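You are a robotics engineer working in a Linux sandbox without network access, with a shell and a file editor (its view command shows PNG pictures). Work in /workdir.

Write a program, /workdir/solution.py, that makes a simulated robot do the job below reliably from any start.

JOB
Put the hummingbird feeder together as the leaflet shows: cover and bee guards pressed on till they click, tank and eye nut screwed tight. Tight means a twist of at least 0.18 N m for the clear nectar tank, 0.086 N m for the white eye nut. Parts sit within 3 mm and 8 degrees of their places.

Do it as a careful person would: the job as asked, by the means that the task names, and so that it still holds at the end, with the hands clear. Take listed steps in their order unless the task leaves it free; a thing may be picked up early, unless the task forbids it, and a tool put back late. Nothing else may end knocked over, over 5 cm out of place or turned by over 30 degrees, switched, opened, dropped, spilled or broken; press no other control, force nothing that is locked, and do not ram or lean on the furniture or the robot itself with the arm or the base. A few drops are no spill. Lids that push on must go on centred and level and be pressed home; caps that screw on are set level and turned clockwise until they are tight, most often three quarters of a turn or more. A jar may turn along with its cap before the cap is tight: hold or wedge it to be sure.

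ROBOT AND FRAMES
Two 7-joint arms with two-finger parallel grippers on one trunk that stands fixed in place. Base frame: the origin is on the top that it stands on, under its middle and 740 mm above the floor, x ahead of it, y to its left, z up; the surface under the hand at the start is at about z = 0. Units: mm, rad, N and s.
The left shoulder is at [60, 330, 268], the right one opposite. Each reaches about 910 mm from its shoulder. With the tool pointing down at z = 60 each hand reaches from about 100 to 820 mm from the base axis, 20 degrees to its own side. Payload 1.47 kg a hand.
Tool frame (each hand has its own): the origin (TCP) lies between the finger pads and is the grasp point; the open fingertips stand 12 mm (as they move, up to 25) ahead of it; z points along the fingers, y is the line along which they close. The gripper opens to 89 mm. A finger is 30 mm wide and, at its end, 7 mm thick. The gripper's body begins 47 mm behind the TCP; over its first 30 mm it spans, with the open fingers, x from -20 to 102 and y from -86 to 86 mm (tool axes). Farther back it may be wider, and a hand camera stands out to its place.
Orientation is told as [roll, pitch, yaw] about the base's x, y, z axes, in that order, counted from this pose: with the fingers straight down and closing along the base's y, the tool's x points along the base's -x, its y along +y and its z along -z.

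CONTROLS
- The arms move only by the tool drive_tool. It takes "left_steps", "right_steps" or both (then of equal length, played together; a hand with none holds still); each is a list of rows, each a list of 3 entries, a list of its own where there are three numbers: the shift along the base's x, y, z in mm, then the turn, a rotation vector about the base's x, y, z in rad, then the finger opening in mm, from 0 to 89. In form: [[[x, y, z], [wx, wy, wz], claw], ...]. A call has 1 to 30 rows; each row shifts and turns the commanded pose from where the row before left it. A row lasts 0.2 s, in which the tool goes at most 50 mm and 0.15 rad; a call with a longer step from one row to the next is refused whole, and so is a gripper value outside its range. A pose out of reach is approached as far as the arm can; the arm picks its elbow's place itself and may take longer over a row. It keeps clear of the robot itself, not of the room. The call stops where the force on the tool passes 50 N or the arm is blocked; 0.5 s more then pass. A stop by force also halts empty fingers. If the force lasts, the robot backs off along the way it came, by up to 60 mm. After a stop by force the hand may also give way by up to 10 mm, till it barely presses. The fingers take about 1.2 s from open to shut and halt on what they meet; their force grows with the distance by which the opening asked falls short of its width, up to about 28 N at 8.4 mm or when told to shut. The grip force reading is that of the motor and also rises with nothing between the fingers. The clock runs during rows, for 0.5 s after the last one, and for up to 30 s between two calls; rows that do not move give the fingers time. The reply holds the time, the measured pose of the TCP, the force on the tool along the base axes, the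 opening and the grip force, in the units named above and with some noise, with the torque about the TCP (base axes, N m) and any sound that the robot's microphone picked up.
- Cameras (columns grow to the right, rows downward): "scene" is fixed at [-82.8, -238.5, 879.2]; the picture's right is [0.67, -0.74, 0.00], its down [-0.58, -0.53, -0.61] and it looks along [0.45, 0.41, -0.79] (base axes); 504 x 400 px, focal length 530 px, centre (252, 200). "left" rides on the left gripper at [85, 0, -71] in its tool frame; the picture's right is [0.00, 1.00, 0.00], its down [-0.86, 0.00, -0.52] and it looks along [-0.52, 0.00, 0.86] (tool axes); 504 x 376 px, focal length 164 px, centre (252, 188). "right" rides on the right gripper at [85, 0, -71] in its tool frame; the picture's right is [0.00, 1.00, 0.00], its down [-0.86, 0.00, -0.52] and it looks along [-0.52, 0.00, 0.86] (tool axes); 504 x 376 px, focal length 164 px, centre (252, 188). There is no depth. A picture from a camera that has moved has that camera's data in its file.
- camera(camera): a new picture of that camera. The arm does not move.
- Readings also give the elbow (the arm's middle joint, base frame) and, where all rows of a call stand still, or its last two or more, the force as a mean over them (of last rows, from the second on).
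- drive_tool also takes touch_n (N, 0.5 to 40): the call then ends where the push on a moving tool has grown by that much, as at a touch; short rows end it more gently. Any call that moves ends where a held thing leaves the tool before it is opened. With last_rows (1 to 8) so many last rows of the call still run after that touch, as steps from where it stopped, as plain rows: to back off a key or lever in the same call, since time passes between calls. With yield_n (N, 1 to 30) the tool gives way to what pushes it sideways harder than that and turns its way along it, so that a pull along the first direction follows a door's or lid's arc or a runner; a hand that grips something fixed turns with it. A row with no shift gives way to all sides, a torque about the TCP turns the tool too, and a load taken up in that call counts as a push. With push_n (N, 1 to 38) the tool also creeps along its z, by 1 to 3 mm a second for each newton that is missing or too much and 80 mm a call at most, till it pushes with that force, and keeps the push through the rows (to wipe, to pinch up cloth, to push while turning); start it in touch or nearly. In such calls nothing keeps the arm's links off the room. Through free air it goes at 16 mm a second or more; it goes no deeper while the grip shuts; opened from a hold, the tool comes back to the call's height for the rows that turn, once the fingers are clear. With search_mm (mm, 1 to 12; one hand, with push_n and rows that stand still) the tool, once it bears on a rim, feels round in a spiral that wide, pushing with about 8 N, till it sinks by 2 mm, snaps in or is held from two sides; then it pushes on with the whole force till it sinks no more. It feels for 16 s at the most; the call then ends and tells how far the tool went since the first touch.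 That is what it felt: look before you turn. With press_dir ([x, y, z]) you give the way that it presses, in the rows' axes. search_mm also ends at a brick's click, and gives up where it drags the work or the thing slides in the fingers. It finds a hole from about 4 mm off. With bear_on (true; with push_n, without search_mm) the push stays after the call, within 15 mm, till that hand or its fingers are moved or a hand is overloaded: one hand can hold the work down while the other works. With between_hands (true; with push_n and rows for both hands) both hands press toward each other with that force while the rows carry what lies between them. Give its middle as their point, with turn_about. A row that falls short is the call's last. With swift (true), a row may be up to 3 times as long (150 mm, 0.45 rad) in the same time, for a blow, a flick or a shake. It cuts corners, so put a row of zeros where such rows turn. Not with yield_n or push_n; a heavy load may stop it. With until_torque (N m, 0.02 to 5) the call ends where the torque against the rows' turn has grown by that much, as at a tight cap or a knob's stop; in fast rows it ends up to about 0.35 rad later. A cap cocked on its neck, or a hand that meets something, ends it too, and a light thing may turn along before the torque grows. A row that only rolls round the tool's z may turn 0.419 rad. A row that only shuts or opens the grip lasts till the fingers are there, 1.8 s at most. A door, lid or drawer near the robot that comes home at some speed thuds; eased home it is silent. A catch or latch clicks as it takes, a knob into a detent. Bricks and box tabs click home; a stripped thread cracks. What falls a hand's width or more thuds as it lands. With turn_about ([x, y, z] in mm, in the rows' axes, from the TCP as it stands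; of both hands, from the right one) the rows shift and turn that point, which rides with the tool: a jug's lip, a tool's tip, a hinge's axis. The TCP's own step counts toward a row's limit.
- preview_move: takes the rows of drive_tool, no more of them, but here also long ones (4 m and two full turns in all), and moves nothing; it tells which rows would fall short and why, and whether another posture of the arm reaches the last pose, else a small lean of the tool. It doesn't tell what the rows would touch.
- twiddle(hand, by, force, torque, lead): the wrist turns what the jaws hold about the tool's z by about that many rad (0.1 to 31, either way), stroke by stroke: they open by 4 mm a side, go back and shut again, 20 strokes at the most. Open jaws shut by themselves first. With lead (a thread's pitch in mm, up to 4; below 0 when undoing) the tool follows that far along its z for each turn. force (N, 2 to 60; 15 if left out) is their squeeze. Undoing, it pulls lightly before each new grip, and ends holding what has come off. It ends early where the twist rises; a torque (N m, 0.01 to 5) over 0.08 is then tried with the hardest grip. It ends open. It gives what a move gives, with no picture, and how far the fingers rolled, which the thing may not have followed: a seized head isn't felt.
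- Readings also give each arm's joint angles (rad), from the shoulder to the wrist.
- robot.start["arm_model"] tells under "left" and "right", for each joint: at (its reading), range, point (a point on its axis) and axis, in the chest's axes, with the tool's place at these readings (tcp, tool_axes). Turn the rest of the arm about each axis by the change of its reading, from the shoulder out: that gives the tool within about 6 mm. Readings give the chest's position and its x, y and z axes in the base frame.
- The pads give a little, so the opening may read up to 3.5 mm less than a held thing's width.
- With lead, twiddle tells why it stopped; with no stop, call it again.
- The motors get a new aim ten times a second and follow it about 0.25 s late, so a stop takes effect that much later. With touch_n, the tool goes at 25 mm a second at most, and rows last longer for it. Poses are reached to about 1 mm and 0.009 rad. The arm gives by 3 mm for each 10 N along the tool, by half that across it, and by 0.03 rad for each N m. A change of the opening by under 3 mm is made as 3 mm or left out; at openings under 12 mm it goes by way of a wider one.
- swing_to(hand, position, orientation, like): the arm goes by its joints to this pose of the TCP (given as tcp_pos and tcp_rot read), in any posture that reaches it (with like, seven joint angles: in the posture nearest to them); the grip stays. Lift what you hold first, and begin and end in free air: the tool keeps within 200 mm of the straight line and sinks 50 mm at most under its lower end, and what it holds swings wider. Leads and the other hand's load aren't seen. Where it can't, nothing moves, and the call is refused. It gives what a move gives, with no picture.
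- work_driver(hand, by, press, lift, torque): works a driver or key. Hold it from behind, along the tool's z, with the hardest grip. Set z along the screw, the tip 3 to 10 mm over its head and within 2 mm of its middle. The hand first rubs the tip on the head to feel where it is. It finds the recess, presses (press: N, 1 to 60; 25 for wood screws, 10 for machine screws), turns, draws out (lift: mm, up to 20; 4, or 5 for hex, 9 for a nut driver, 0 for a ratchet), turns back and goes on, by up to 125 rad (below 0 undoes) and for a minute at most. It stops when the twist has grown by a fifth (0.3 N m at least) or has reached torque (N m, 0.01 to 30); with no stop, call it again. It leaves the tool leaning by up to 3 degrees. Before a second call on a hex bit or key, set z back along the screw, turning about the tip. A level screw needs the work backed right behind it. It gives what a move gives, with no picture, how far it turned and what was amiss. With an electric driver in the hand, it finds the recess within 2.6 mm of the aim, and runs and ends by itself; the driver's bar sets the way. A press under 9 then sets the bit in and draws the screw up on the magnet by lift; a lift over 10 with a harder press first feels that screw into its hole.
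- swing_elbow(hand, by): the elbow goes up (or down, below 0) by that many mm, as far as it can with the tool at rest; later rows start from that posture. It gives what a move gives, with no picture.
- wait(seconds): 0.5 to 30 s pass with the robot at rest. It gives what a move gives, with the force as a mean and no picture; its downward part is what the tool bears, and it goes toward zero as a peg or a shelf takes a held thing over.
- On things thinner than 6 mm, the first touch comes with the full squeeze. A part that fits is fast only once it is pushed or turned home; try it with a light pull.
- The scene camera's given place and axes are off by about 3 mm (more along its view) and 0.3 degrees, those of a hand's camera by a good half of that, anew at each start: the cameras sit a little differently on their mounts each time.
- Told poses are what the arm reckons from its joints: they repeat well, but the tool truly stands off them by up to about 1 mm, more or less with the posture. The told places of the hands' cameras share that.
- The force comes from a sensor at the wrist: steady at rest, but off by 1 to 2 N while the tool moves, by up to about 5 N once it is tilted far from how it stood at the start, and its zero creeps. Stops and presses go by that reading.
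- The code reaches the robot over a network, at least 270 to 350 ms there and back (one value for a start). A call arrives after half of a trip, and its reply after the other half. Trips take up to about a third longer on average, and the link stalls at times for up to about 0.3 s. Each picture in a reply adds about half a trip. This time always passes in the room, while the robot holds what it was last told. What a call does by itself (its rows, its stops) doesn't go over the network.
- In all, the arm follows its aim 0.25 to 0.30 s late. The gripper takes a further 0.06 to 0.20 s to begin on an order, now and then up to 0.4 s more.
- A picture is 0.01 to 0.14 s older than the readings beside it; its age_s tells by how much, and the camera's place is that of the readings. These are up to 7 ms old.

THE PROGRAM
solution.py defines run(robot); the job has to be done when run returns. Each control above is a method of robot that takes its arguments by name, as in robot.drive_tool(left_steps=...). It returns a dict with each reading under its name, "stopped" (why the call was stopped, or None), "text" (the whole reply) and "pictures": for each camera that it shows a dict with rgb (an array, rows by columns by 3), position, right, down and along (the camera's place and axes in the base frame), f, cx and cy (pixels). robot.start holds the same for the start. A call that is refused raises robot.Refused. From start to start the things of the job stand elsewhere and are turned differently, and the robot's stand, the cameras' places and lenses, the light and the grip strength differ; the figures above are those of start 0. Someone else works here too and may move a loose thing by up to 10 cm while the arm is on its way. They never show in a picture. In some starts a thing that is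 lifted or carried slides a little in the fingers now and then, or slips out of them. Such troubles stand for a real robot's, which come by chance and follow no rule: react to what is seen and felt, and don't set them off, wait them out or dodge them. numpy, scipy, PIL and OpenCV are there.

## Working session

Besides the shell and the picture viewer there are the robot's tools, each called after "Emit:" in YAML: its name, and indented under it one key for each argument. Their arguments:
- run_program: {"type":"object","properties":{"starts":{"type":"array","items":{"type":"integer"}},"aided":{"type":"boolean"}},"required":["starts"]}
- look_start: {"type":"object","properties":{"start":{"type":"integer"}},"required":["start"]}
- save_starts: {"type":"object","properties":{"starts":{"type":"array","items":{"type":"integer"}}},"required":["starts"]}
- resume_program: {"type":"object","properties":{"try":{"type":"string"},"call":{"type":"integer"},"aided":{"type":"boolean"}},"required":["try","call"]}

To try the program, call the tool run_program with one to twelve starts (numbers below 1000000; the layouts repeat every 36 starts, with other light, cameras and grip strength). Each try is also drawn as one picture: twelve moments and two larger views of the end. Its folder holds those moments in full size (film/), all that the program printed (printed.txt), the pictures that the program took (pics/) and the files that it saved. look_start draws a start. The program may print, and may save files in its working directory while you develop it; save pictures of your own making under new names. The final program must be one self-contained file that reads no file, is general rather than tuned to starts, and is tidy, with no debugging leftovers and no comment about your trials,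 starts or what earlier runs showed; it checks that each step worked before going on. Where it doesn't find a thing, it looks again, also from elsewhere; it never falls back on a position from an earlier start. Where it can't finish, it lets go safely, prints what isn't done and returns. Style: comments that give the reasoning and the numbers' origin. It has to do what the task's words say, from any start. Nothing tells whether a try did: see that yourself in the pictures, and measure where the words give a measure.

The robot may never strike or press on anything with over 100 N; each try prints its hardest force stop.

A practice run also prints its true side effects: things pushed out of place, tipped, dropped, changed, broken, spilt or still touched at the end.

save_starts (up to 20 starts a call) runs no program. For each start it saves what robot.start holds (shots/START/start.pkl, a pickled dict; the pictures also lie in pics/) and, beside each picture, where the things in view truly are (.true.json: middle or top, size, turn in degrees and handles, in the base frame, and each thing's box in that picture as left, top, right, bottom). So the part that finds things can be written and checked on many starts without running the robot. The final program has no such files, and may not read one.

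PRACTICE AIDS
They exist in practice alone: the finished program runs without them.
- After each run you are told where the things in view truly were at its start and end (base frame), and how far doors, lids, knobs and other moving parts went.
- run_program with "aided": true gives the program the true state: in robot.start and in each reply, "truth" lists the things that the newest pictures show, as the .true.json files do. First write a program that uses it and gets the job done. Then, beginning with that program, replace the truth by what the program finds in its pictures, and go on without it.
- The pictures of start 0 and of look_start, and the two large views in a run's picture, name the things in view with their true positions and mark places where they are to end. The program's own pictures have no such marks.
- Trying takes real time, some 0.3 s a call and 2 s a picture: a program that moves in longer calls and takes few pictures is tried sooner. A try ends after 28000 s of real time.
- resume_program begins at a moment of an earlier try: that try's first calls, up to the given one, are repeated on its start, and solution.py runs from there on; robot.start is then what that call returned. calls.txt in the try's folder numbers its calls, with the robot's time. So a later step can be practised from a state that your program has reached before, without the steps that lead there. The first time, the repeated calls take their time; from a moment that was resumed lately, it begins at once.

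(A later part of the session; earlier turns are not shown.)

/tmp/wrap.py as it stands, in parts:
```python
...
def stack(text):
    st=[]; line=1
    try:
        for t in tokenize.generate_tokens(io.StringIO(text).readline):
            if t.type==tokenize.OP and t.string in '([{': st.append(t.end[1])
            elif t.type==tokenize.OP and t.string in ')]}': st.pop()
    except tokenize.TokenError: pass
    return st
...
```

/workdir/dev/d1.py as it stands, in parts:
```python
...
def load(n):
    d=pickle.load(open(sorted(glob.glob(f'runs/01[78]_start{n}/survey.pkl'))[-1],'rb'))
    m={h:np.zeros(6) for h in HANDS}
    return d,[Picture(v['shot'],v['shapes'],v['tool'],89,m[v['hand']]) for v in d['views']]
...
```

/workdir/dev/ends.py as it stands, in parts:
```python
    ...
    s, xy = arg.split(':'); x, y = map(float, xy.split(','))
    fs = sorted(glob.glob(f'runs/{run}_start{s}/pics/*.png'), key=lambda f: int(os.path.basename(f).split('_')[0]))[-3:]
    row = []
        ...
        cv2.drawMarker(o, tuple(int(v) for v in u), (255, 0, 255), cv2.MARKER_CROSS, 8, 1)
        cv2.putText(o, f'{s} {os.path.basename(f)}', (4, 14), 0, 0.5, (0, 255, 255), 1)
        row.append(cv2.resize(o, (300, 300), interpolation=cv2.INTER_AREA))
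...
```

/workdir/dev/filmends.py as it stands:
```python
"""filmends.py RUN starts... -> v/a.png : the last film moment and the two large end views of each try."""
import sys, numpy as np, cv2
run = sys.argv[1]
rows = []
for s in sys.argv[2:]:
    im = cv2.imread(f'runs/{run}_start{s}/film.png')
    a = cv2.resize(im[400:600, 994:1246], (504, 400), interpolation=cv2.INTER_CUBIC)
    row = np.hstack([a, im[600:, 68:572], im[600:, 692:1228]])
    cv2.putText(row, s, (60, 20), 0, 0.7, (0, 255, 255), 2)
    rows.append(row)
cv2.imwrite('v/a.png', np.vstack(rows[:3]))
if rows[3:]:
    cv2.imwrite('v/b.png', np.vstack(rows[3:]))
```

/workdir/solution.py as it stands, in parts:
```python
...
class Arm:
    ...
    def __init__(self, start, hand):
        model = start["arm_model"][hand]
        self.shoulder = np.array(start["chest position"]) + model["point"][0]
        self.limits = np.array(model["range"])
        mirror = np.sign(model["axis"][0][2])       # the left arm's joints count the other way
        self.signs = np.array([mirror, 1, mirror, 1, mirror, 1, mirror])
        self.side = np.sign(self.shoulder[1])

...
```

View /workdir/v/a.png

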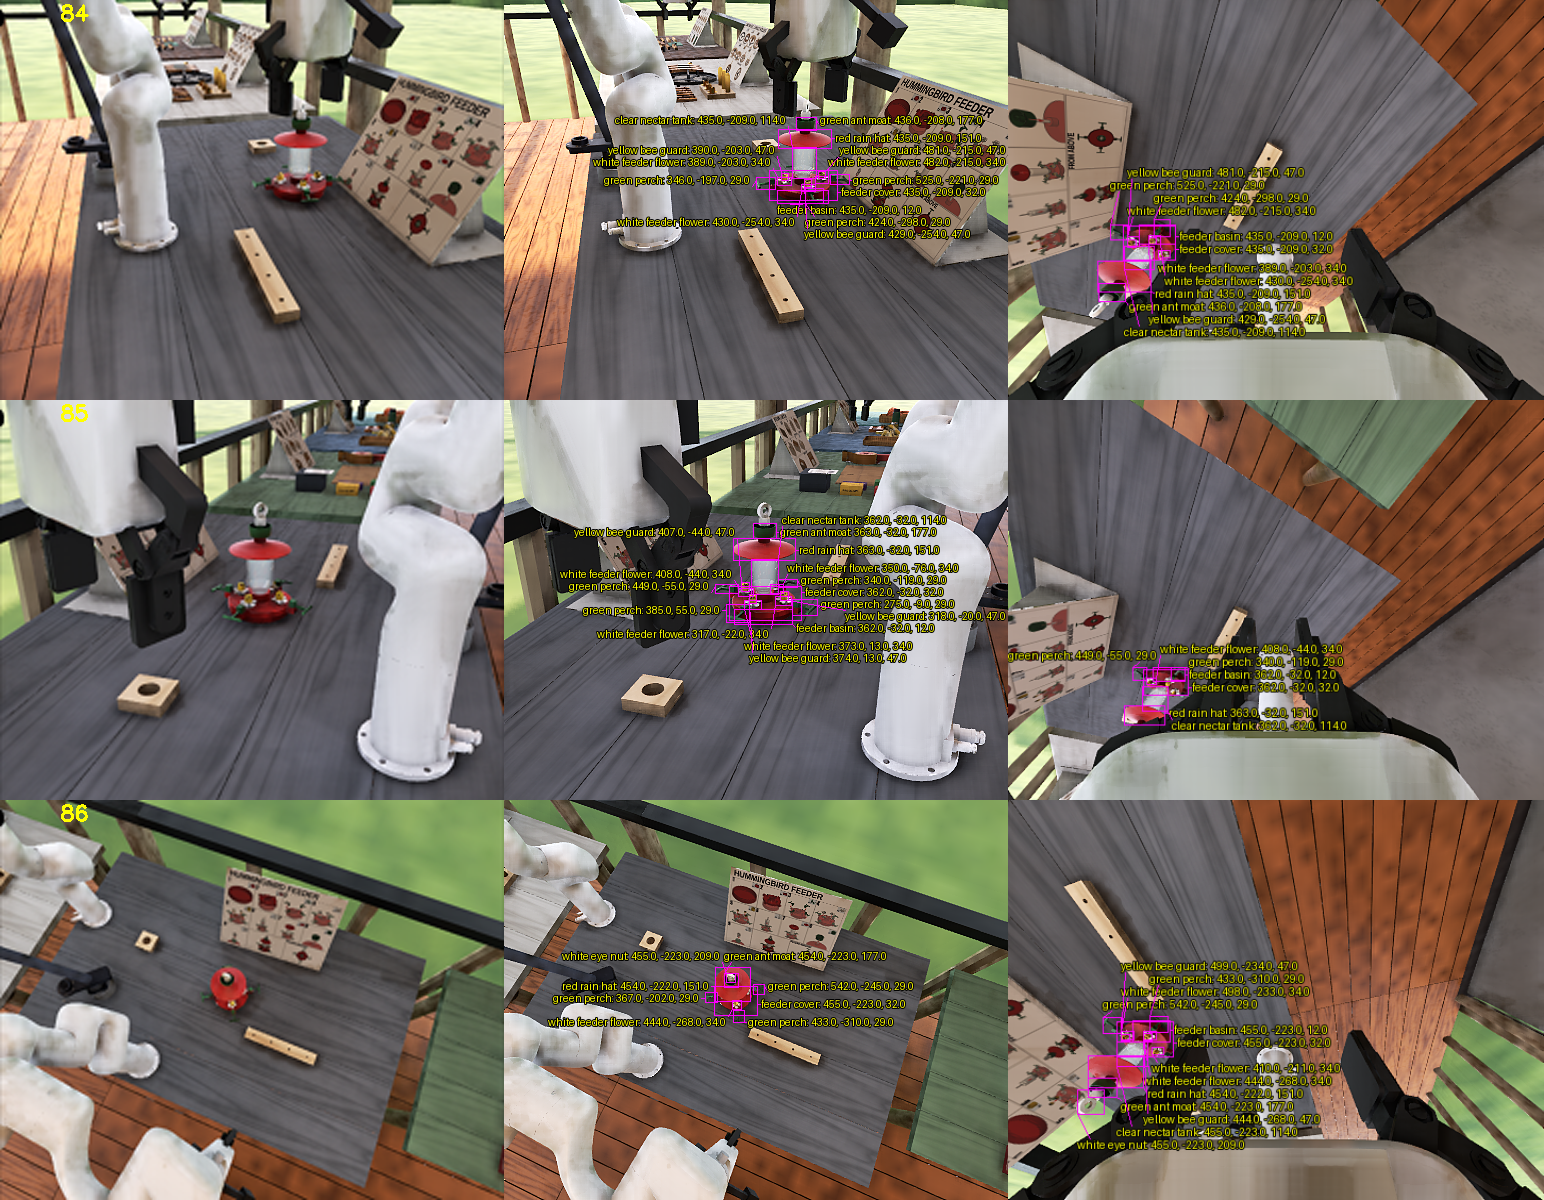

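View /workdir/v/b.png

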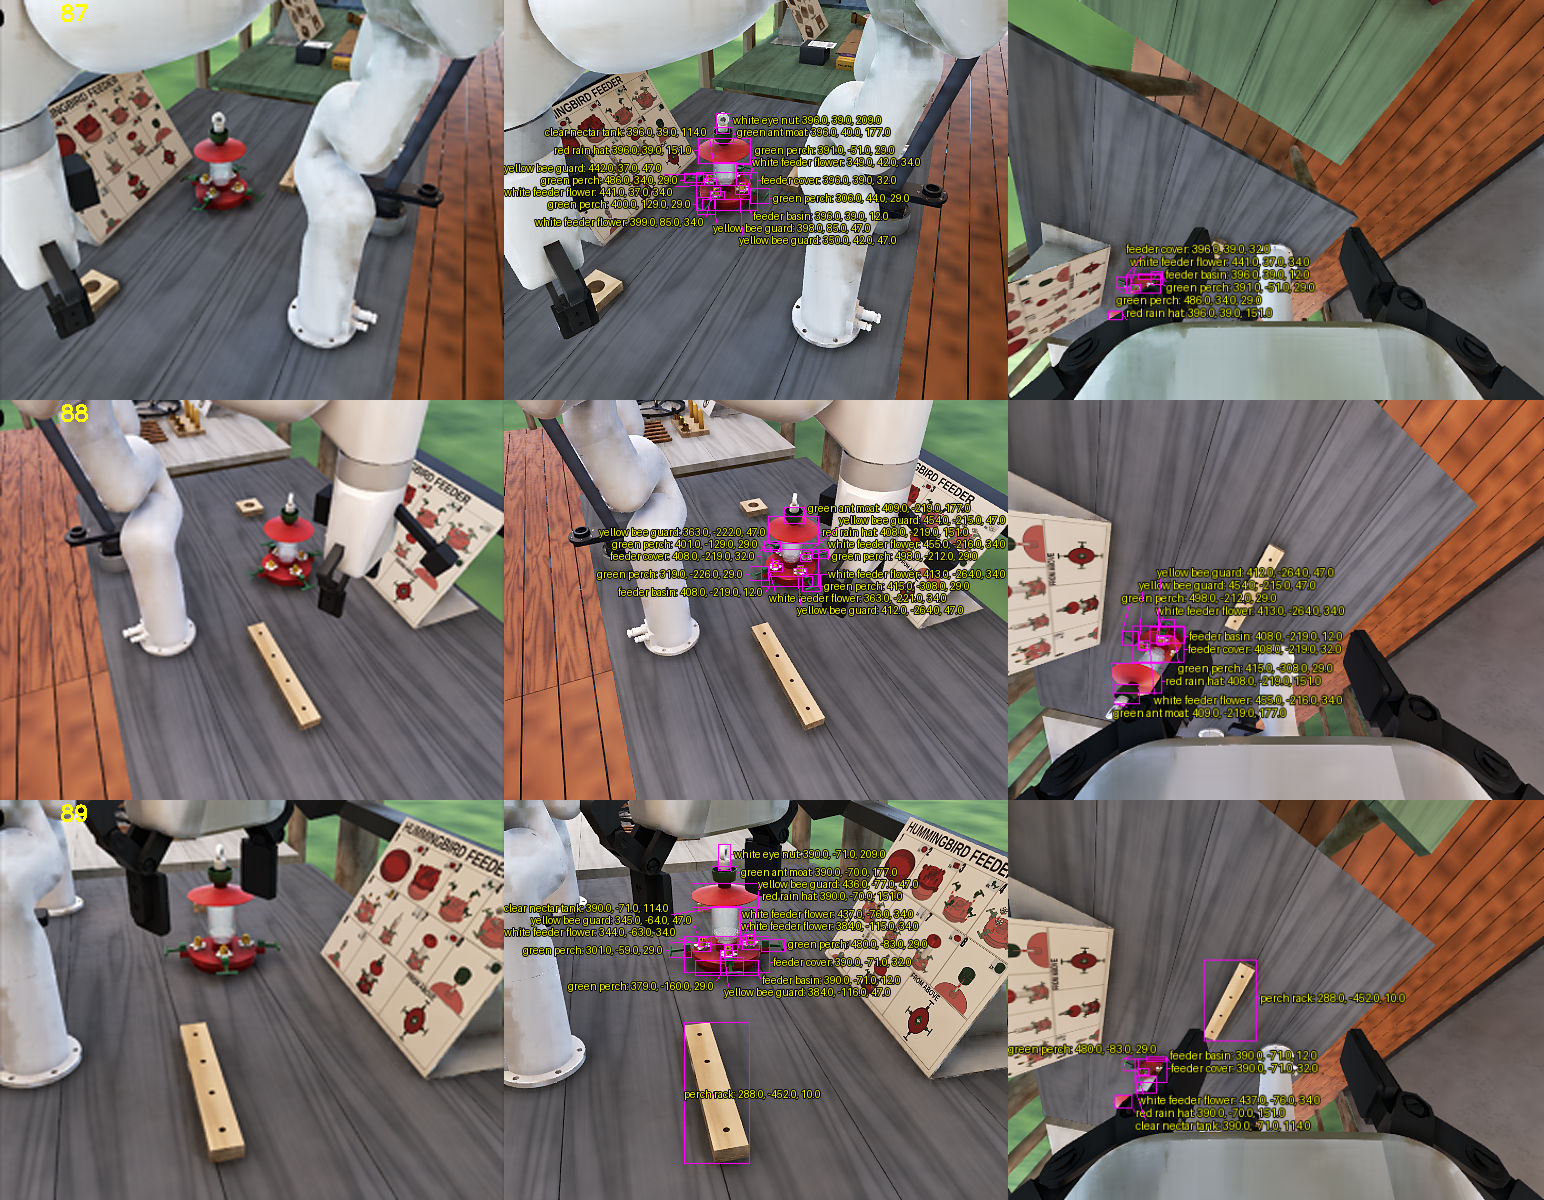

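Emit:
run_program:
  starts: [91,92,93,94,95,96]

```text
start 91: the program ran to its end; ended at 1645 s after 916 calls; force stops 0; side effects: none; picture: runs/062_start91/film.png
truly, at the start (base frame, mm): feeder basin middle [275.0, 128.0, 12.0], turned 171.0 degrees; green perch middle [421.0, 172.0, 8.0], turned -143.0 degrees; white feeder flower middle [199.0, 271.0, 6.0], turned 111.0 degrees; green perch middle [179.0, -30.0, 8.0], turned -90.0 degrees; white feeder flower middle [93.0, -185.0, 6.0], turned -169.0 degrees; green perch middle [452.0, -312.0, 8.0], turned 38.0 degrees; white feeder flower middle [522.0, -229.0, 6.0], turned 62.0 degrees; green perch middle [332.0, 2.0, 8.0], turned 67.0 degrees; white feeder flower middle [431.0, -112.0, 6.0], turned 141.0 degrees; red rain hat middle [467.0, 349.0, 15.0], turned 0.0 degrees; green ant moat middle [243.0, 339.0, 11.0], turned 157.0 degrees; feeder cover middle [83.0, 550.0, 16.0], turned 28.0 degrees; yellow bee guard middle [136.0, 120.0, 8.0], turned -99.0 degrees; yellow bee guard middle [369.0, 359.0, 8.0], turned 0.0 degrees; yellow bee guard middle [379.0, -95.0, 8.0], turned -140.0 degrees; yellow bee guard middle [386.0, -228.0, 8.0], turned 68.0 degrees
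truly, at the end (base frame, mm): green perch middle [315.0, 202.0, 29.0], turned 62.0 degrees; green perch middle [193.0, 165.0, 29.0], turned 152.0 degrees; white feeder flower middle [232.0, 146.0, 34.0], turned 82.0 degrees; green perch middle [352.0, 81.0, 29.0], turned -28.0 degrees; green perch middle [230.0, 43.0, 29.0], turned -118.0 degrees; red rain hat middle [272.0, 123.0, 151.0], turned -73.0 degrees; green ant moat middle [272.0, 123.0, 177.0], turned -23.0 degrees; feeder cover middle [272.0, 123.0, 32.0], turned -118.0 degrees; clear nectar tank middle [272.0, 123.0, 114.0], turned 124.0 degrees; white eye nut middle [272.0, 123.0, 209.0], turned -45.0 degrees; drying block middle [440.0, 525.0, 11.0], turned -90.0 degrees
The tank is screwed on with 0.29 N m.
The eye nut is screwed on with 0.13 N m.
The feeder is put together.

start 92: the program ran to its end; ended at 1816 s after 1017 calls; force stops 0; side effects: none; picture: runs/062_start92/film.png
truly, at the start (base frame, mm): feeder basin middle [252.0, 177.0, 12.0], turned 91.0 degrees; white feeder flower middle [309.0, -2.0, 6.0], turned -60.0 degrees; green perch middle [369.0, -305.0, 8.0], turned -168.0 degrees; white feeder flower middle [445.0, -142.0, 6.0], turned 163.0 degrees; green perch middle [349.0, -75.0, 8.0], turned -150.0 degrees; white feeder flower middle [192.0, 71.0, 6.0], turned 167.0 degrees; green perch middle [411.0, 4.0, 8.0], turned -50.0 degrees; white feeder flower middle [101.0, -100.0, 6.0], turned 90.0 degrees; red rain hat middle [580.0, 403.0, 15.0], turned -94.0 degrees; green ant moat middle [344.0, 609.0, 11.0], turned -140.0 degrees; feeder cover middle [352.0, 378.0, 16.0], turned -83.0 degrees; yellow bee guard middle [397.0, 76.0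, 8.0], turned -88.0 degrees; yellow bee guard middle [486.0, 69.0, 8.0], turned 56.0 degrees; yellow bee guard middle [358.0, -169.0, 8.0], turned 45.0 degrees; yellow bee guard middle [367.0, 113.0, 8.0], turned -78.0 degrees; clear nectar tank middle [172.0, 503.0, 27.0], turned -2.0 degrees
truly, at the end (base frame, mm): feeder basin middle [259.0, 178.0, 12.0], turned 50.0 degrees; green perch middle [312.0, 251.0, 29.0], turned 55.0 degrees; green perch middle [207.0, 104.0, 29.0], turned -125.0 degrees; white feeder flower middle [231.0, 140.0, 34.0], turned 162.0 degrees; green perch middle [332.0, 125.0, 29.0], turned -35.0 degrees; white feeder flower middle [223.0, 204.0, 34.0], turned 2.0 degrees; red rain hat middle [259.0, 178.0, 151.0], turned -128.0 degrees; green ant moat middle [259.0, 178.0, 177.0], turned 142.0 degrees; feeder cover middle [259.0, 178.0, 32.0], turned -35.0 degrees; white eye nut middle [259.0, 178.0, 209.0], turned 131.0 degrees; drying block middle [440.0, 525.0, 11.0], turned -90.0 degrees
Trouble: the tank has slipped out.
The tank is screwed on with 0.30 N m.
The eye nut is screwed on with 0.15 N m.
The feeder is put together.

start 93: the program ran to its end; ended at 1718 s after 946 calls; force stops 0; side effects: none; picture: runs/062_start93/film.png
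truly, at the start (base frame, mm): feeder basin middle [343.0, 140.0, 12.0], turned -71.0 degrees; green perch middle [140.0, -148.0, 8.0], turned -9.0 degrees; white feeder flower middle [434.0, -245.0, 6.0], turned -27.0 degrees; green perch middle [151.0, -16.0, 8.0], turned -46.0 degrees; white feeder flower middle [191.0, -339.0, 6.0], turned -88.0 degrees; green perch middle [480.0, 78.0, 8.0], turned -32.0 degrees; white feeder flower middle [573.0, -280.0, 6.0], turned -154.0 degrees; green perch middle [407.0, -3.0, 8.0], turned 145.0 degrees; white feeder flower middle [370.0, -126.0, 6.0], turned -50.0 degrees; red rain hat middle [521.0, 365.0, 15.0], turned -93.0 degrees; green ant moat middle [577.0, 485.0, 11.0], turned 42.0 degrees; feeder cover middle [164.0, 508.0, 16.0], turned -106.0 degrees; yellow bee guard middle [169.0, -79.0, 8.0], turned 167.0 degrees; yellow bee guard middle [216.0, 202.0, 8.0], turned 25.0 degrees; yellow bee guard middle [496.0, -57.0, 8.0], turned -83.0 degrees; yellow bee guard middle [320.0, -201.0, 8.0], turned 112.0 degrees
truly, at the end (base frame, mm): feeder basin middle [349.0, 141.0, 12.0], turned -99.0 degrees; green perch middle [269.0, 183.0, 29.0], turned 152.0 degrees; white feeder flower middle [328.0, 99.0, 34.0], turned -47.0 degrees; green perch middle [429.0, 99.0, 29.0], turned -28.0 degrees; green perch middle [307.0, 61.0, 29.0], turned -118.0 degrees; green perch middle [391.0, 220.0, 29.0], turned 62.0 degrees; white feeder flower middle [309.0, 161.0, 34.0], turned -65.0 degrees; red rain hat middle [349.0, 140.0, 151.0], turned -135.0 degrees; green ant moat middle [349.0, 141.0, 177.0], turned -24.0 degrees; feeder cover middle [349.0, 141.0, 32.0], turned 152.0 degrees; yellow bee guard middle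 [328.0, 100.0, 47.0], turned -92.0 degrees; clear nectar tank middle [349.0, 141.0, 114.0], turned 73.0 degrees; white eye nut middle [349.0, 141.0, 209.0], turned 139.0 degrees; drying block middle [440.0, 525.0, 11.0], turned -90.0 degrees
Trouble: the grip on the cover failed.
Trouble: the grip on the cover failed.
The tank is screwed on with 0.30 N m.
The eye nut is screwed on with 0.13 N m.
The feeder is put together.

start 94: the program ran to its end; ended at 1642 s after 916 calls; force stops 0; side effects: none; picture: runs/062_start94/film.png
truly, at the start (base frame, mm): feeder basin middle [230.0, 10.0, 12.0], turned -142.0 degrees; green perch middle [22.0, -147.0, 8.0], turned -27.0 degrees; white feeder flower middle [136.0, -241.0, 6.0], turned 23.0 degrees; green perch middle [322.0, -290.0, 8.0], turned 91.0 degrees; white feeder flower middle [366.0, -22.0, 6.0], turned -116.0 degrees; white feeder flower middle [434.0, -45.0, 6.0], turned 118.0 degrees; green perch middle [507.0, -398.0, 8.0], turned -92.0 degrees; white feeder flower middle [350.0, -238.0, 6.0], turned 19.0 degrees; red rain hat middle [449.0, 231.0, 15.0], turned -59.0 degrees; green ant moat middle [411.0, 511.0, 11.0], turned 12.0 degrees; feeder cover middle [255.0, 201.0, 16.0], turned -90.0 degrees; yellow bee guard middle [359.0, -364.0, 8.0], turned -57.0 degrees; yellow bee guard middle [321.0, -417.0, 8.0], turned 103.0 degrees; yellow bee guard middle [171.0, -496.0, 8.0], turned -79.0 degrees; yellow bee guard middle [423.0, -304.0, 8.0], turned 71.0 degrees; clear nectar tank middle [192.0, 499.0, 27.0], turned 114.0 degrees
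truly, at the end (base frame, mm): feeder basin middle [234.0, 10.0, 12.0], turned 173.0 degrees; green perch middle [279.0, 88.0, 29.0], turned 61.0 degrees; green perch middle [155.0, 54.0, 29.0], turned 151.0 degrees; white feeder flower middle [273.0, -14.0, 34.0], turned -173.0 degrees; green perch middle [312.0, -35.0, 29.0], turned -29.0 degrees; white feeder flower middle [211.0, -29.0, 34.0], turned 96.0 degrees; green perch middle [190.0, -69.0, 29.0], turned -119.0 degrees; white feeder flower middle [195.0, 32.0, 34.0], turned 8.0 degrees; red rain hat middle [234.0, 10.0, 151.0], turned -151.0 degrees; green ant moat middle [234.0, 10.0, 177.0], turned -121.0 degrees; feeder cover middle [234.0, 10.0, 32.0], turned -119.0 degrees; yellow bee guard middle [274.0, -13.0, 47.0], turned -57.0 degrees; yellow bee guard middle [211.0, -30.0, 47.0], turned 169.0 degrees; yellow bee guard middle [194.0, 32.0, 47.0], turned -13.0 degrees; clear nectar tank middle [234.0, 10.0, 114.0], turned -174.0 degrees; white eye nut middle [234.0, 10.0, 209.0], turned 41.0 degrees
The tank is screwed on with 0.27 N m.
The eye nut is screwed on with 0.13 N m.
The feeder is put together.

start 95: the program ran to its end; ended at 1834 s after 989 calls; force stops 0; side effects: none; picture: runs/062_start95/film.png
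truly, at the start (base frame, mm): feeder basin middle [373.0, -108.0, 12.0], turned 84.0 degrees; green perch middle [437.0, 58.0, 8.0], turned 88.0 degrees; white feeder flower middle [525.0, 109.0, 6.0], turned 108.0 degrees; green perch middle [370.0, -255.0, 8.0], turned -149.0 degrees; white feeder flower middle [207.0, 81.0, 6.0], turned 8.0 degrees; green perch middle [197.0, -306.0, 8.0], turned -44.0 degrees; white feeder flower middle [393.0, -311.0, 6.0], turned 88.0 degrees; green perch middle [153.0, -15.0, 8.0], turned 116.0 degrees; white feeder flower middle [298.0, -401.0, 6.0], turned 11.0 degrees; red rain hat middle [451.0, 263.0, 15.0], turned -99.0 degrees; feeder cover middle [275.0, 230.0, 16.0], turned -90.0 degrees; yellow bee guard middle [473.0, -142.0, 8.0], turned 90.0 degrees; yellow bee guard middle [516.0, -294.0, 8.0], turned 141.0 degrees; yellow bee guard middle [109.0, -201.0, 8.0], turned -74.0 degrees; yellow bee guard middle [313.0, -274.0, 8.0], turned 170.0 degrees; clear nectar tank middle [305.0, 479.0, 27.0], turned 40.0 degrees
truly, at the end (base frame, mm): feeder basin middle [381.0, -115.0, 12.0], turned 50.0 degrees; green perch middle [466.0, -82.0, 29.0], turned 21.0 degrees; white feeder flower middle [399.0, -157.0, 34.0], turned 2.0 degrees; green perch middle [414.0, -199.0, 29.0], turned -69.0 degrees; white feeder flower middle [425.0, -99.0, 34.0], turned -50.0 degrees; green perch middle [297.0, -148.0, 29.0], turned -159.0 degrees; white feeder flower middle [339.0, -130.0, 34.0], turned 56.0 degrees; green perch middle [349.0, -31.0, 29.0], turned 111.0 degrees; white feeder flower middle [365.0, -72.0, 34.0], turned -33.0 degrees; red rain hat middle [382.0, -114.0, 151.0], turned -146.0 degrees; green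 ant moat middle [382.0, -114.0, 177.0], turned 4.0 degrees; feeder cover middle [381.0, -115.0, 32.0], turned -159.0 degrees; yellow bee guard middle [339.0, -132.0, 47.0], turned 90.0 degrees; clear nectar tank middle [381.0, -115.0, 114.0], turned -127.0 degrees; white eye nut middle [381.0, -115.0, 209.0], turned 5.0 degrees
The tank is screwed on with 0.29 N m.
Trouble: the eye nut has slipped out.
The eye nut is screwed on with 0.13 N m.
The feeder is put together.

start 96: the program ran to its end; ended at 1917 s after 1080 calls; force stops 0; side effects: none; picture: runs/062_start96/film.png
truly, at the start (base frame, mm): feeder basin middle [344.0, 88.0, 12.0], turned 91.0 degrees; green perch middle [456.0, 92.0, 8.0], turned -166.0 degrees; white feeder flower middle [314.0, -23.0, 6.0], turned 90.0 degrees; green perch middle [388.0, -147.0, 8.0], turned 151.0 degrees; white feeder flower middle [209.0, 78.0, 6.0], turned 95.0 degrees; green perch middle [250.0, -439.0, 8.0], turned -112.0 degrees; white feeder flower middle [592.0, -288.0, 6.0], turned 69.0 degrees; green perch middle [408.0, -440.0, 8.0], turned 15.0 degrees; white feeder flower middle [341.0, -323.0, 6.0], turned 41.0 degrees; red rain hat middle [497.0, 289.0, 15.0], turned -69.0 degrees; green ant moat middle [347.0, 421.0, 11.0], turned -155.0 degrees; feeder cover middle [236.0, 274.0, 16.0], turned -94.0 degrees; yellow bee guard middle [488.0, -206.0, 8.0], turned -6.0 degrees; yellow bee guard middle [193.0, -135.0, 8.0], turned 33.0 degrees; yellow bee guard middle [425.0, -67.0, 8.0], turned 107.0 degrees; yellow bee guard middle [516.0, -313.0, 8.0], turned -167.0 degrees
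truly, at the end (base frame, mm): feeder basin middle [351.0, 81.0, 12.0], turned 40.0 degrees; green perch middle [262.0, 97.0, 29.0], turned 170.0 degrees; white feeder flower middle [396.0, 73.0, 34.0], turned 60.0 degrees; green perch middle [440.0, 64.0, 29.0], turned -10.0 degrees; white feeder flower middle [307.0, 90.0, 34.0], turned 26.0 degrees; green perch middle [335.0, -8.0, 29.0], turned -100.0 degrees; white feeder flower middle [344.0, 36.0, 34.0], turned 42.0 degrees; red rain hat middle [351.0, 81.0, 151.0], turned -140.0 degrees; green ant moat middle [351.0, 81.0, 177.0], turned 114.0 degrees; feeder cover middle [351.0, 81.0, 32.0], turned -100.0 degrees; yellow bee guard middle [343.0, 35.0, 47.0], turned -36.0 degrees; yellow bee guard middle [396.0, 72.0, 47.0], turned 75.0 degrees; yellow bee guard middle [306.0, 89.0, 47.0], turned 52.0 degrees; clear nectar tank middle [351.0, 81.0, 114.0], turned -129.0 degrees; white eye nut middle [351.0, 81.0, 209.0], turned -117.0 degrees
The tank is screwed on with 0.30 N m.
Trouble: the eye nut has slipped out.
The eye nut is screwed on with 0.13 N m.
The feeder is put together.
```

```bash
cd /workdir && python3 dev/filmends.py 062 91 92 93 94 95 96; cp v/a.png v/fa.png; cp v/b.png v/fb.png; python3 dev/ends.py 062 91:272,123 92:259,178 93:349,141 94:234,10 95:381,-115 96:351,81; ls runs/062_start91/pics | wc -l; for s in 91 92 93 94 95 96; do echo $s; grep -ci click runs/062_start$s/calls.txt; done; head -5 runs/062_start91/calls.txt
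```

```text
282
91
0
92
0
93
0
94
0
95
0
96
0
1 0.2 s camera
2 0.7 s camera
3 1.2 s camera
4 3.4 s drive_tool
5 6.1 s drive_tool
```

View /workdir/v/a.png

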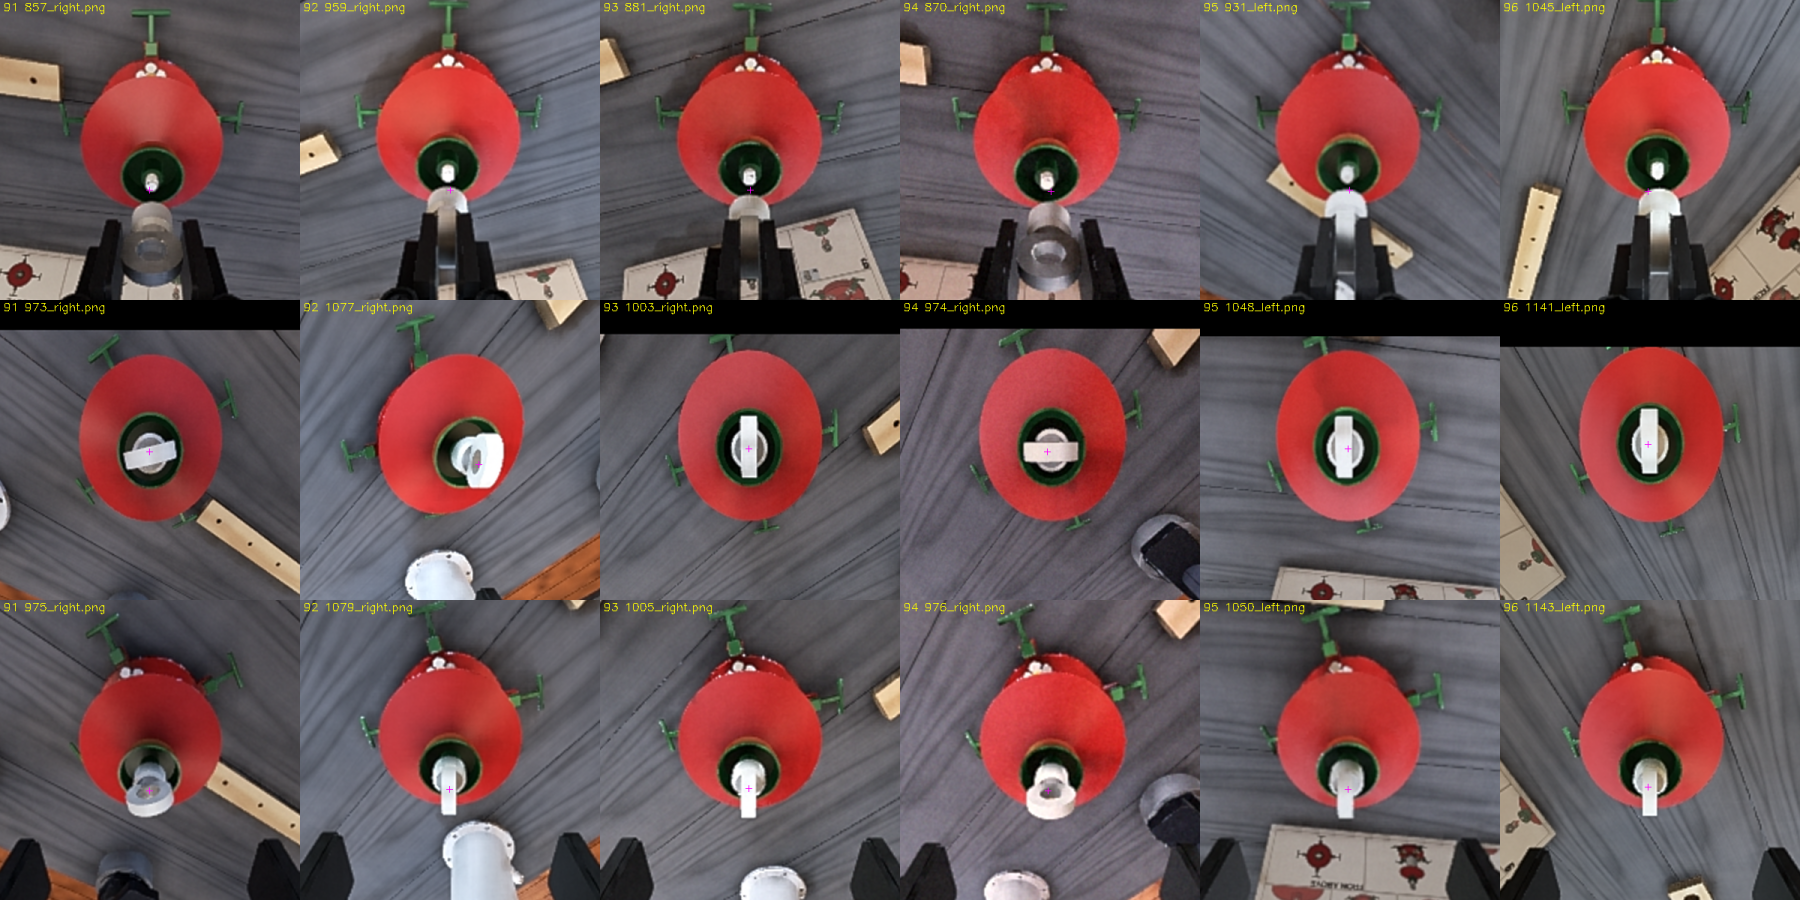

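View /workdir/v/fa.png

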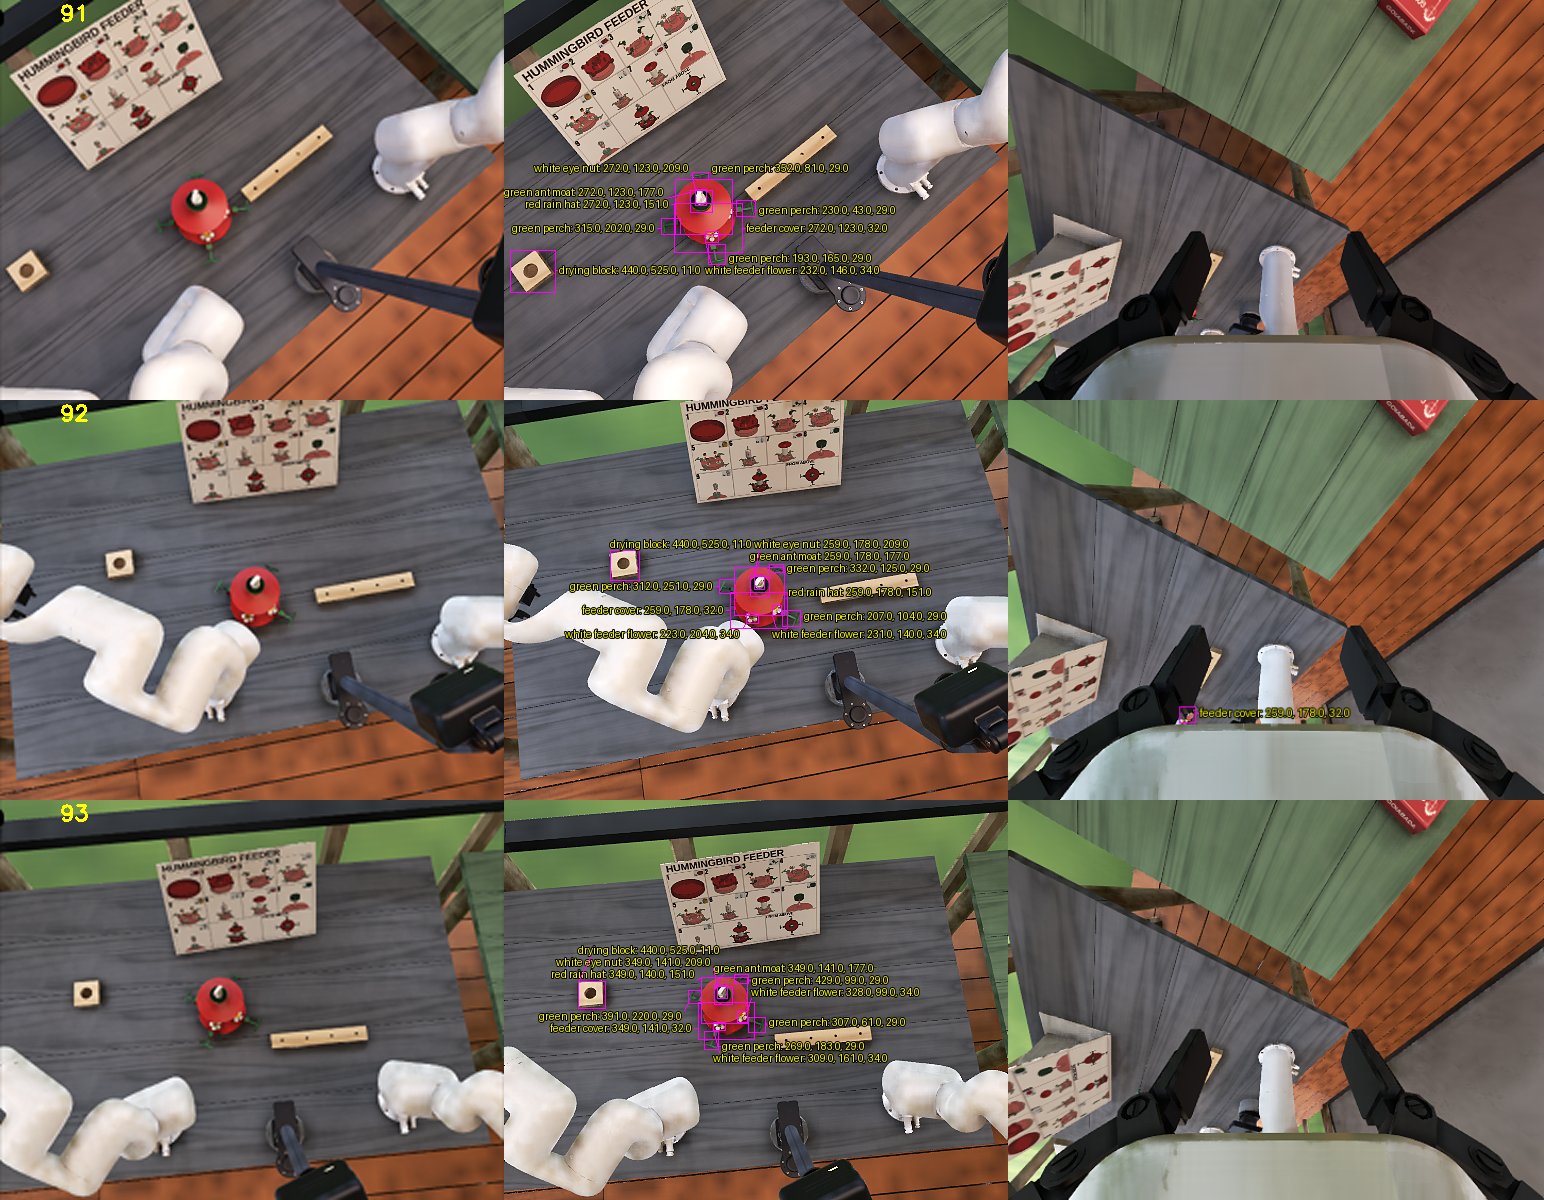

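View /workdir/v/fb.png

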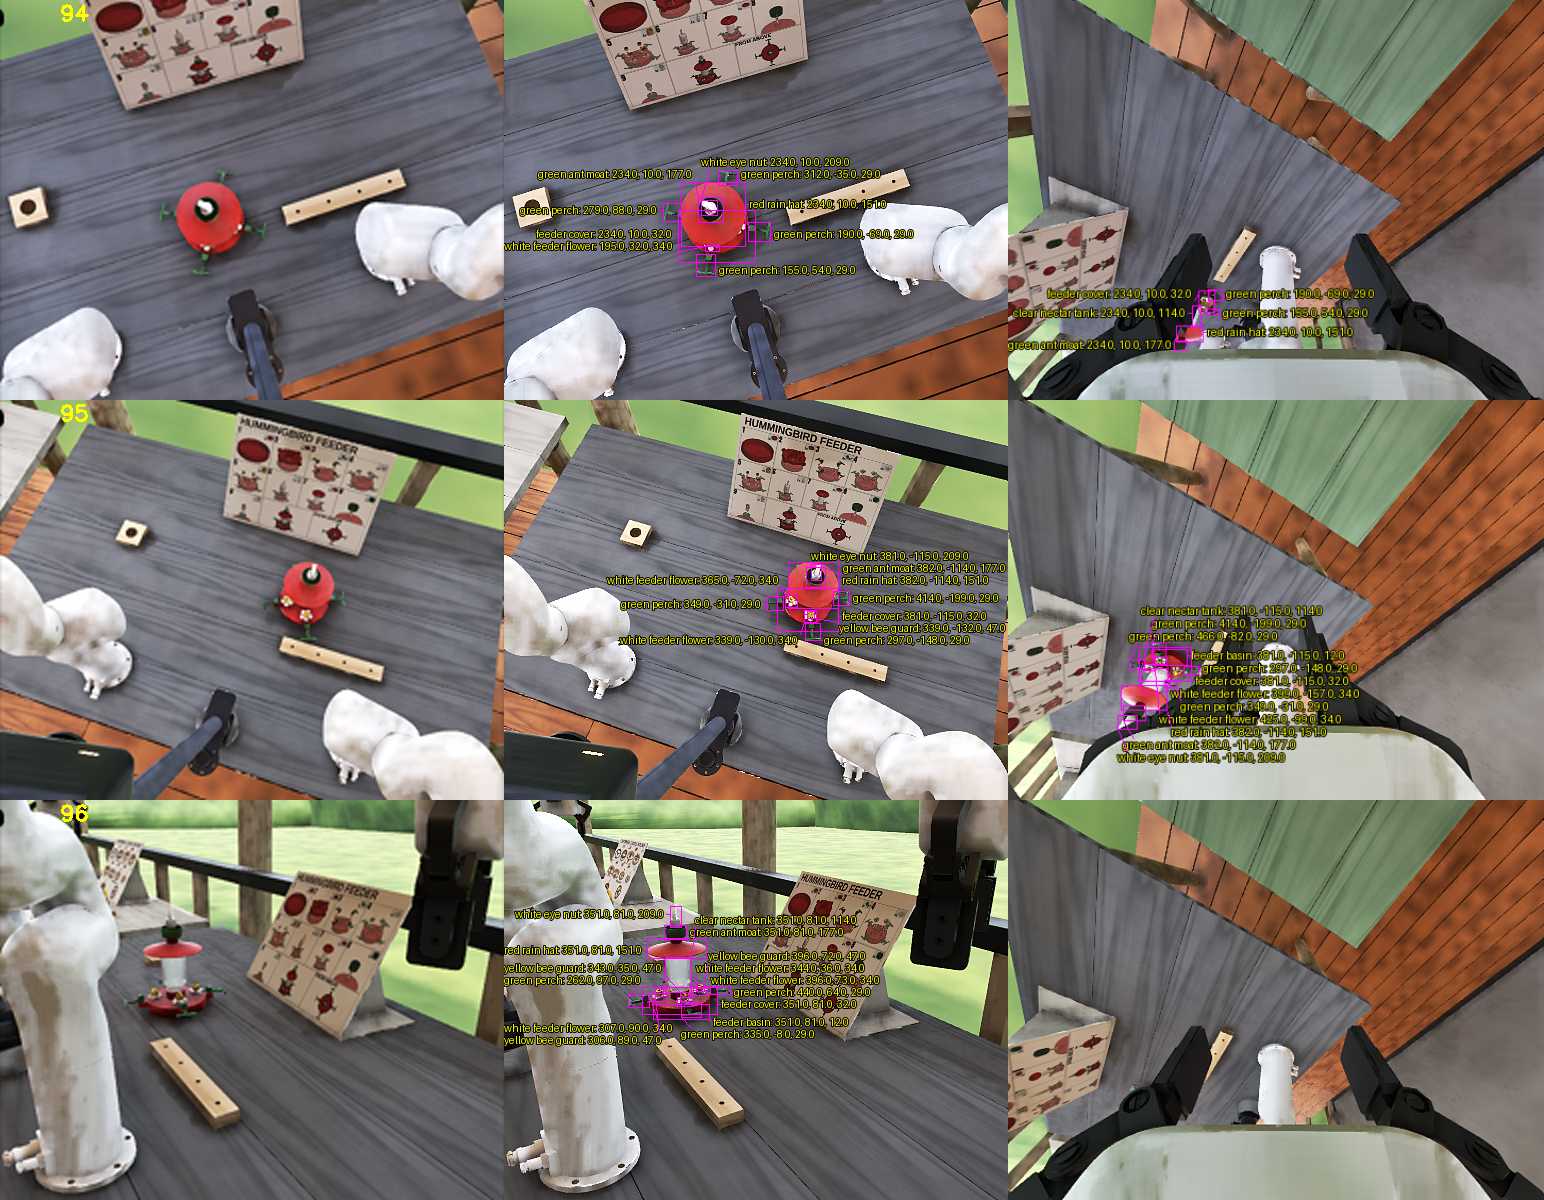

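```bash
cd /workdir && cat > dev/guards.py <<'E'
"""guards.py RUN start:x,y ... -> v/a.png : the last two pictures that show four yellow spots on the feeder."""
import sys, glob, json, os, numpy as np, cv2
run = sys.argv[1]
cols = []
for arg in sys.argv[2:]:
    s, xy = arg.split(':'); x, y = map(float, xy.split(','))
    fs = sorted(glob.glob(f'runs/{run}_start{s}/pics/*.png'), key=lambda f: int(os.path.basename(f).split('_')[0]))
    got = []
    for f in fs[::-1]:
        if 'scene' in f: continue
        d = json.load(open(f[:-4] + '.json'))
        img = cv2.imread(f)
        P, r, dn, al = (np.array(d[k], float) for k in ('position', 'right', 'down', 'along'))
        g = np.linspace(-110, 110, 300)
        X, Y = np.meshgrid(x - g, y - g, indexing='ij')
        q = np.stack([X, Y, np.full(X.shape, 47.)], -1) - P
        z = q @ al
        if z.min() < 20: continue
        u = (d['cx'] + d['f'] * (q @ r) / z).astype(np.float32); v = (d['cy'] + d['f'] * (q @ dn) / z).astype(np.float32)
        o = cv2.remap(img, u, v, cv2.INTER_CUBIC)
        h = cv2.cvtColor(o, cv2.COLOR_BGR2HSV)
        m = ((h[..., 0] > 15) & (h[..., 0] < 35) & (h[..., 1] > 130) & (h[..., 2] > 70) & (np.hypot(X - x, Y - y) < 70)).astype(np.uint8)
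        m = cv2.morphologyEx(m, cv2.MORPH_CLOSE, np.ones((9, 9), np.uint8))
        n, _, st, _ = cv2.connectedComponentsWithStats(m)
        if (st[1:, 4] > 60).sum() >= 4:
            cv2.putText(o, f'{s} {os.path.basename(f)}', (4, 14), 0, 0.5, (0, 255, 255), 1)
            got.append(o)
            if len(got) == 2: break
    while len(got) < 2: got.append(np.zeros((300, 300, 3), np.uint8))
    cols.append(np.vstack(got))
cv2.imwrite('v/a.png', np.hstack(cols))
E
python3 dev/guards.py 062 91:272,123 92:259,178 93:349,141 94:234,10 95:381,-115 96:351,81; grep -n "click" solution.py
```

```text
7:touch, clicks by ear, and the twist of the screwed parts is read from the wrist's sensor. After
317:COVER_SEAT = 16.0                                   # the cover's height once it has clicked
334:# The cover clicked onto the basin, in the cover's frame.
2318:    press: the most (N) that it is pressed with in the grip to make it click.
2722:        if step.kind is COVER and self.clicked():
2725:        # A pop while screwing is the cover's; a push down the feeder's axis clicks it on again.
2727:            if ((step.kind is GUARD and not self.clicked())
2730:        if step.press and not self.clicked():
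2731:            raise Trouble(f"the {name} did not click")
2733:            self.doubts.append(f"something came unclicked when the {name} was fitted")
2753:            return rig.tool(hand)[2, 3] - T[2, 3] <= step.proud or self.clicked()
2780:        """A push fit snaps or clicks as it takes, and pops when it comes apart."""
2781:        return (["nothing"] + re.findall("snap|click|pop", " ".join(self.rig.sounds)))[-1]
2783:    def clicked(self):
2784:        return self.last_heard() in ("snap", "click")
2801:        """Pushes harder and harder till the click is heard. Past the 38 N that push_n goes to,
2805:            if self.clicked() or push > most:
```

View /workdir/v/a.png

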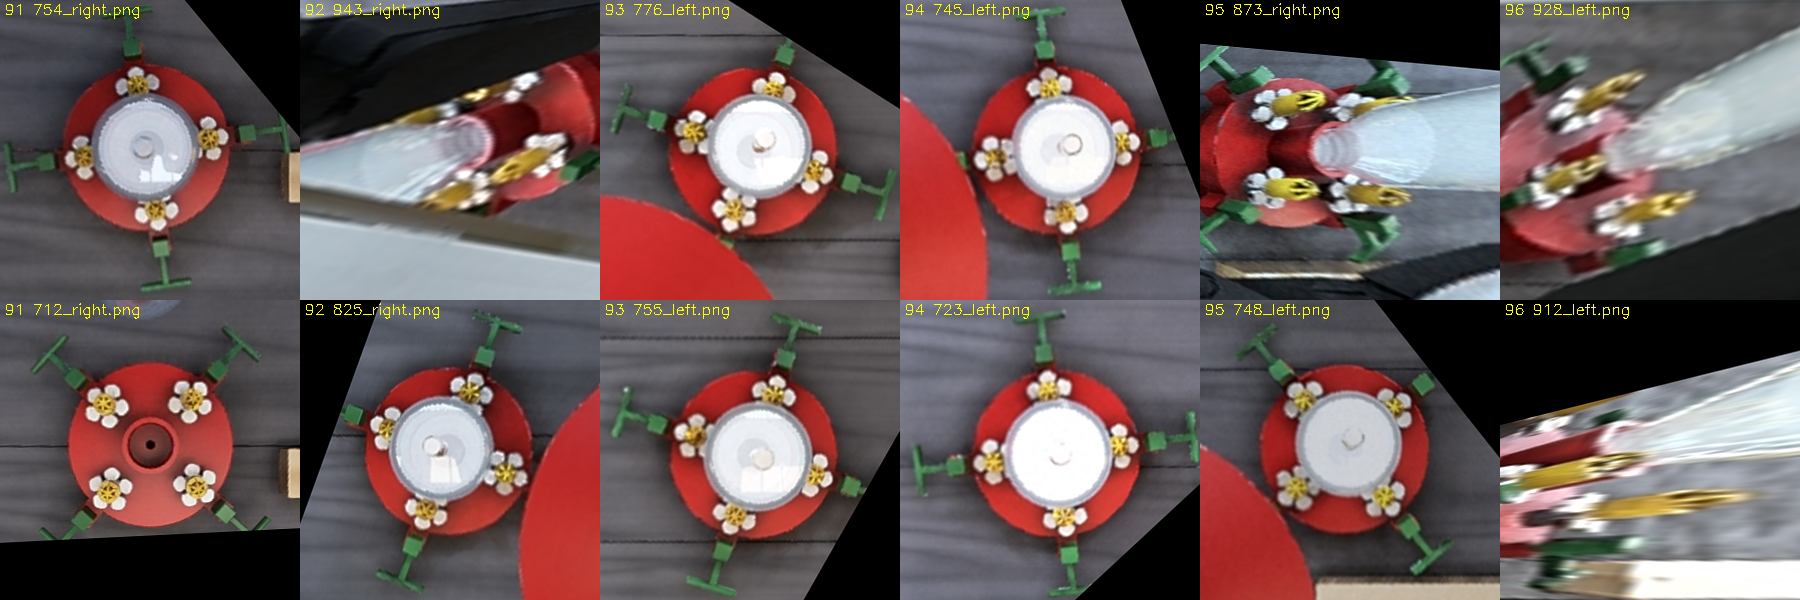

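```bash
cd /workdir && grep -n "slipped out" solution.py; cmp solution.py runs/062_start96/solution.py && echo same; grep -nE "open\(|pickle|truth|imread|np\.load" solution.py; python3 - <<'E'
import glob, os, cv2, numpy as np
for s, name in ((95, 'a'), (96, 'b')):
    fs = sorted(glob.glob(f'runs/062_start{s}/pics/*.png'), key=lambda f: int(os.path.basename(f).split('_')[0]))
    fs = fs[-50:-2]
    tiles = []
    for f in fs:
        o = cv2.resize(cv2.imread(f), (252, 188), interpolation=cv2.INTER_AREA)
        cv2.putText(o, os.path.basename(f)[:-4], (3, 12), 0, 0.45, (0, 255, 255), 1)
        tiles.append(o)
    cv2.imwrite(f'v/{name}.png', np.vstack([np.hstack(tiles[i:i + 8]) for i in range(0, 48, 8)]))
E
```

```text
1948:            raise Trouble(f"the {self.load.kind.name} has slipped out")
same
```

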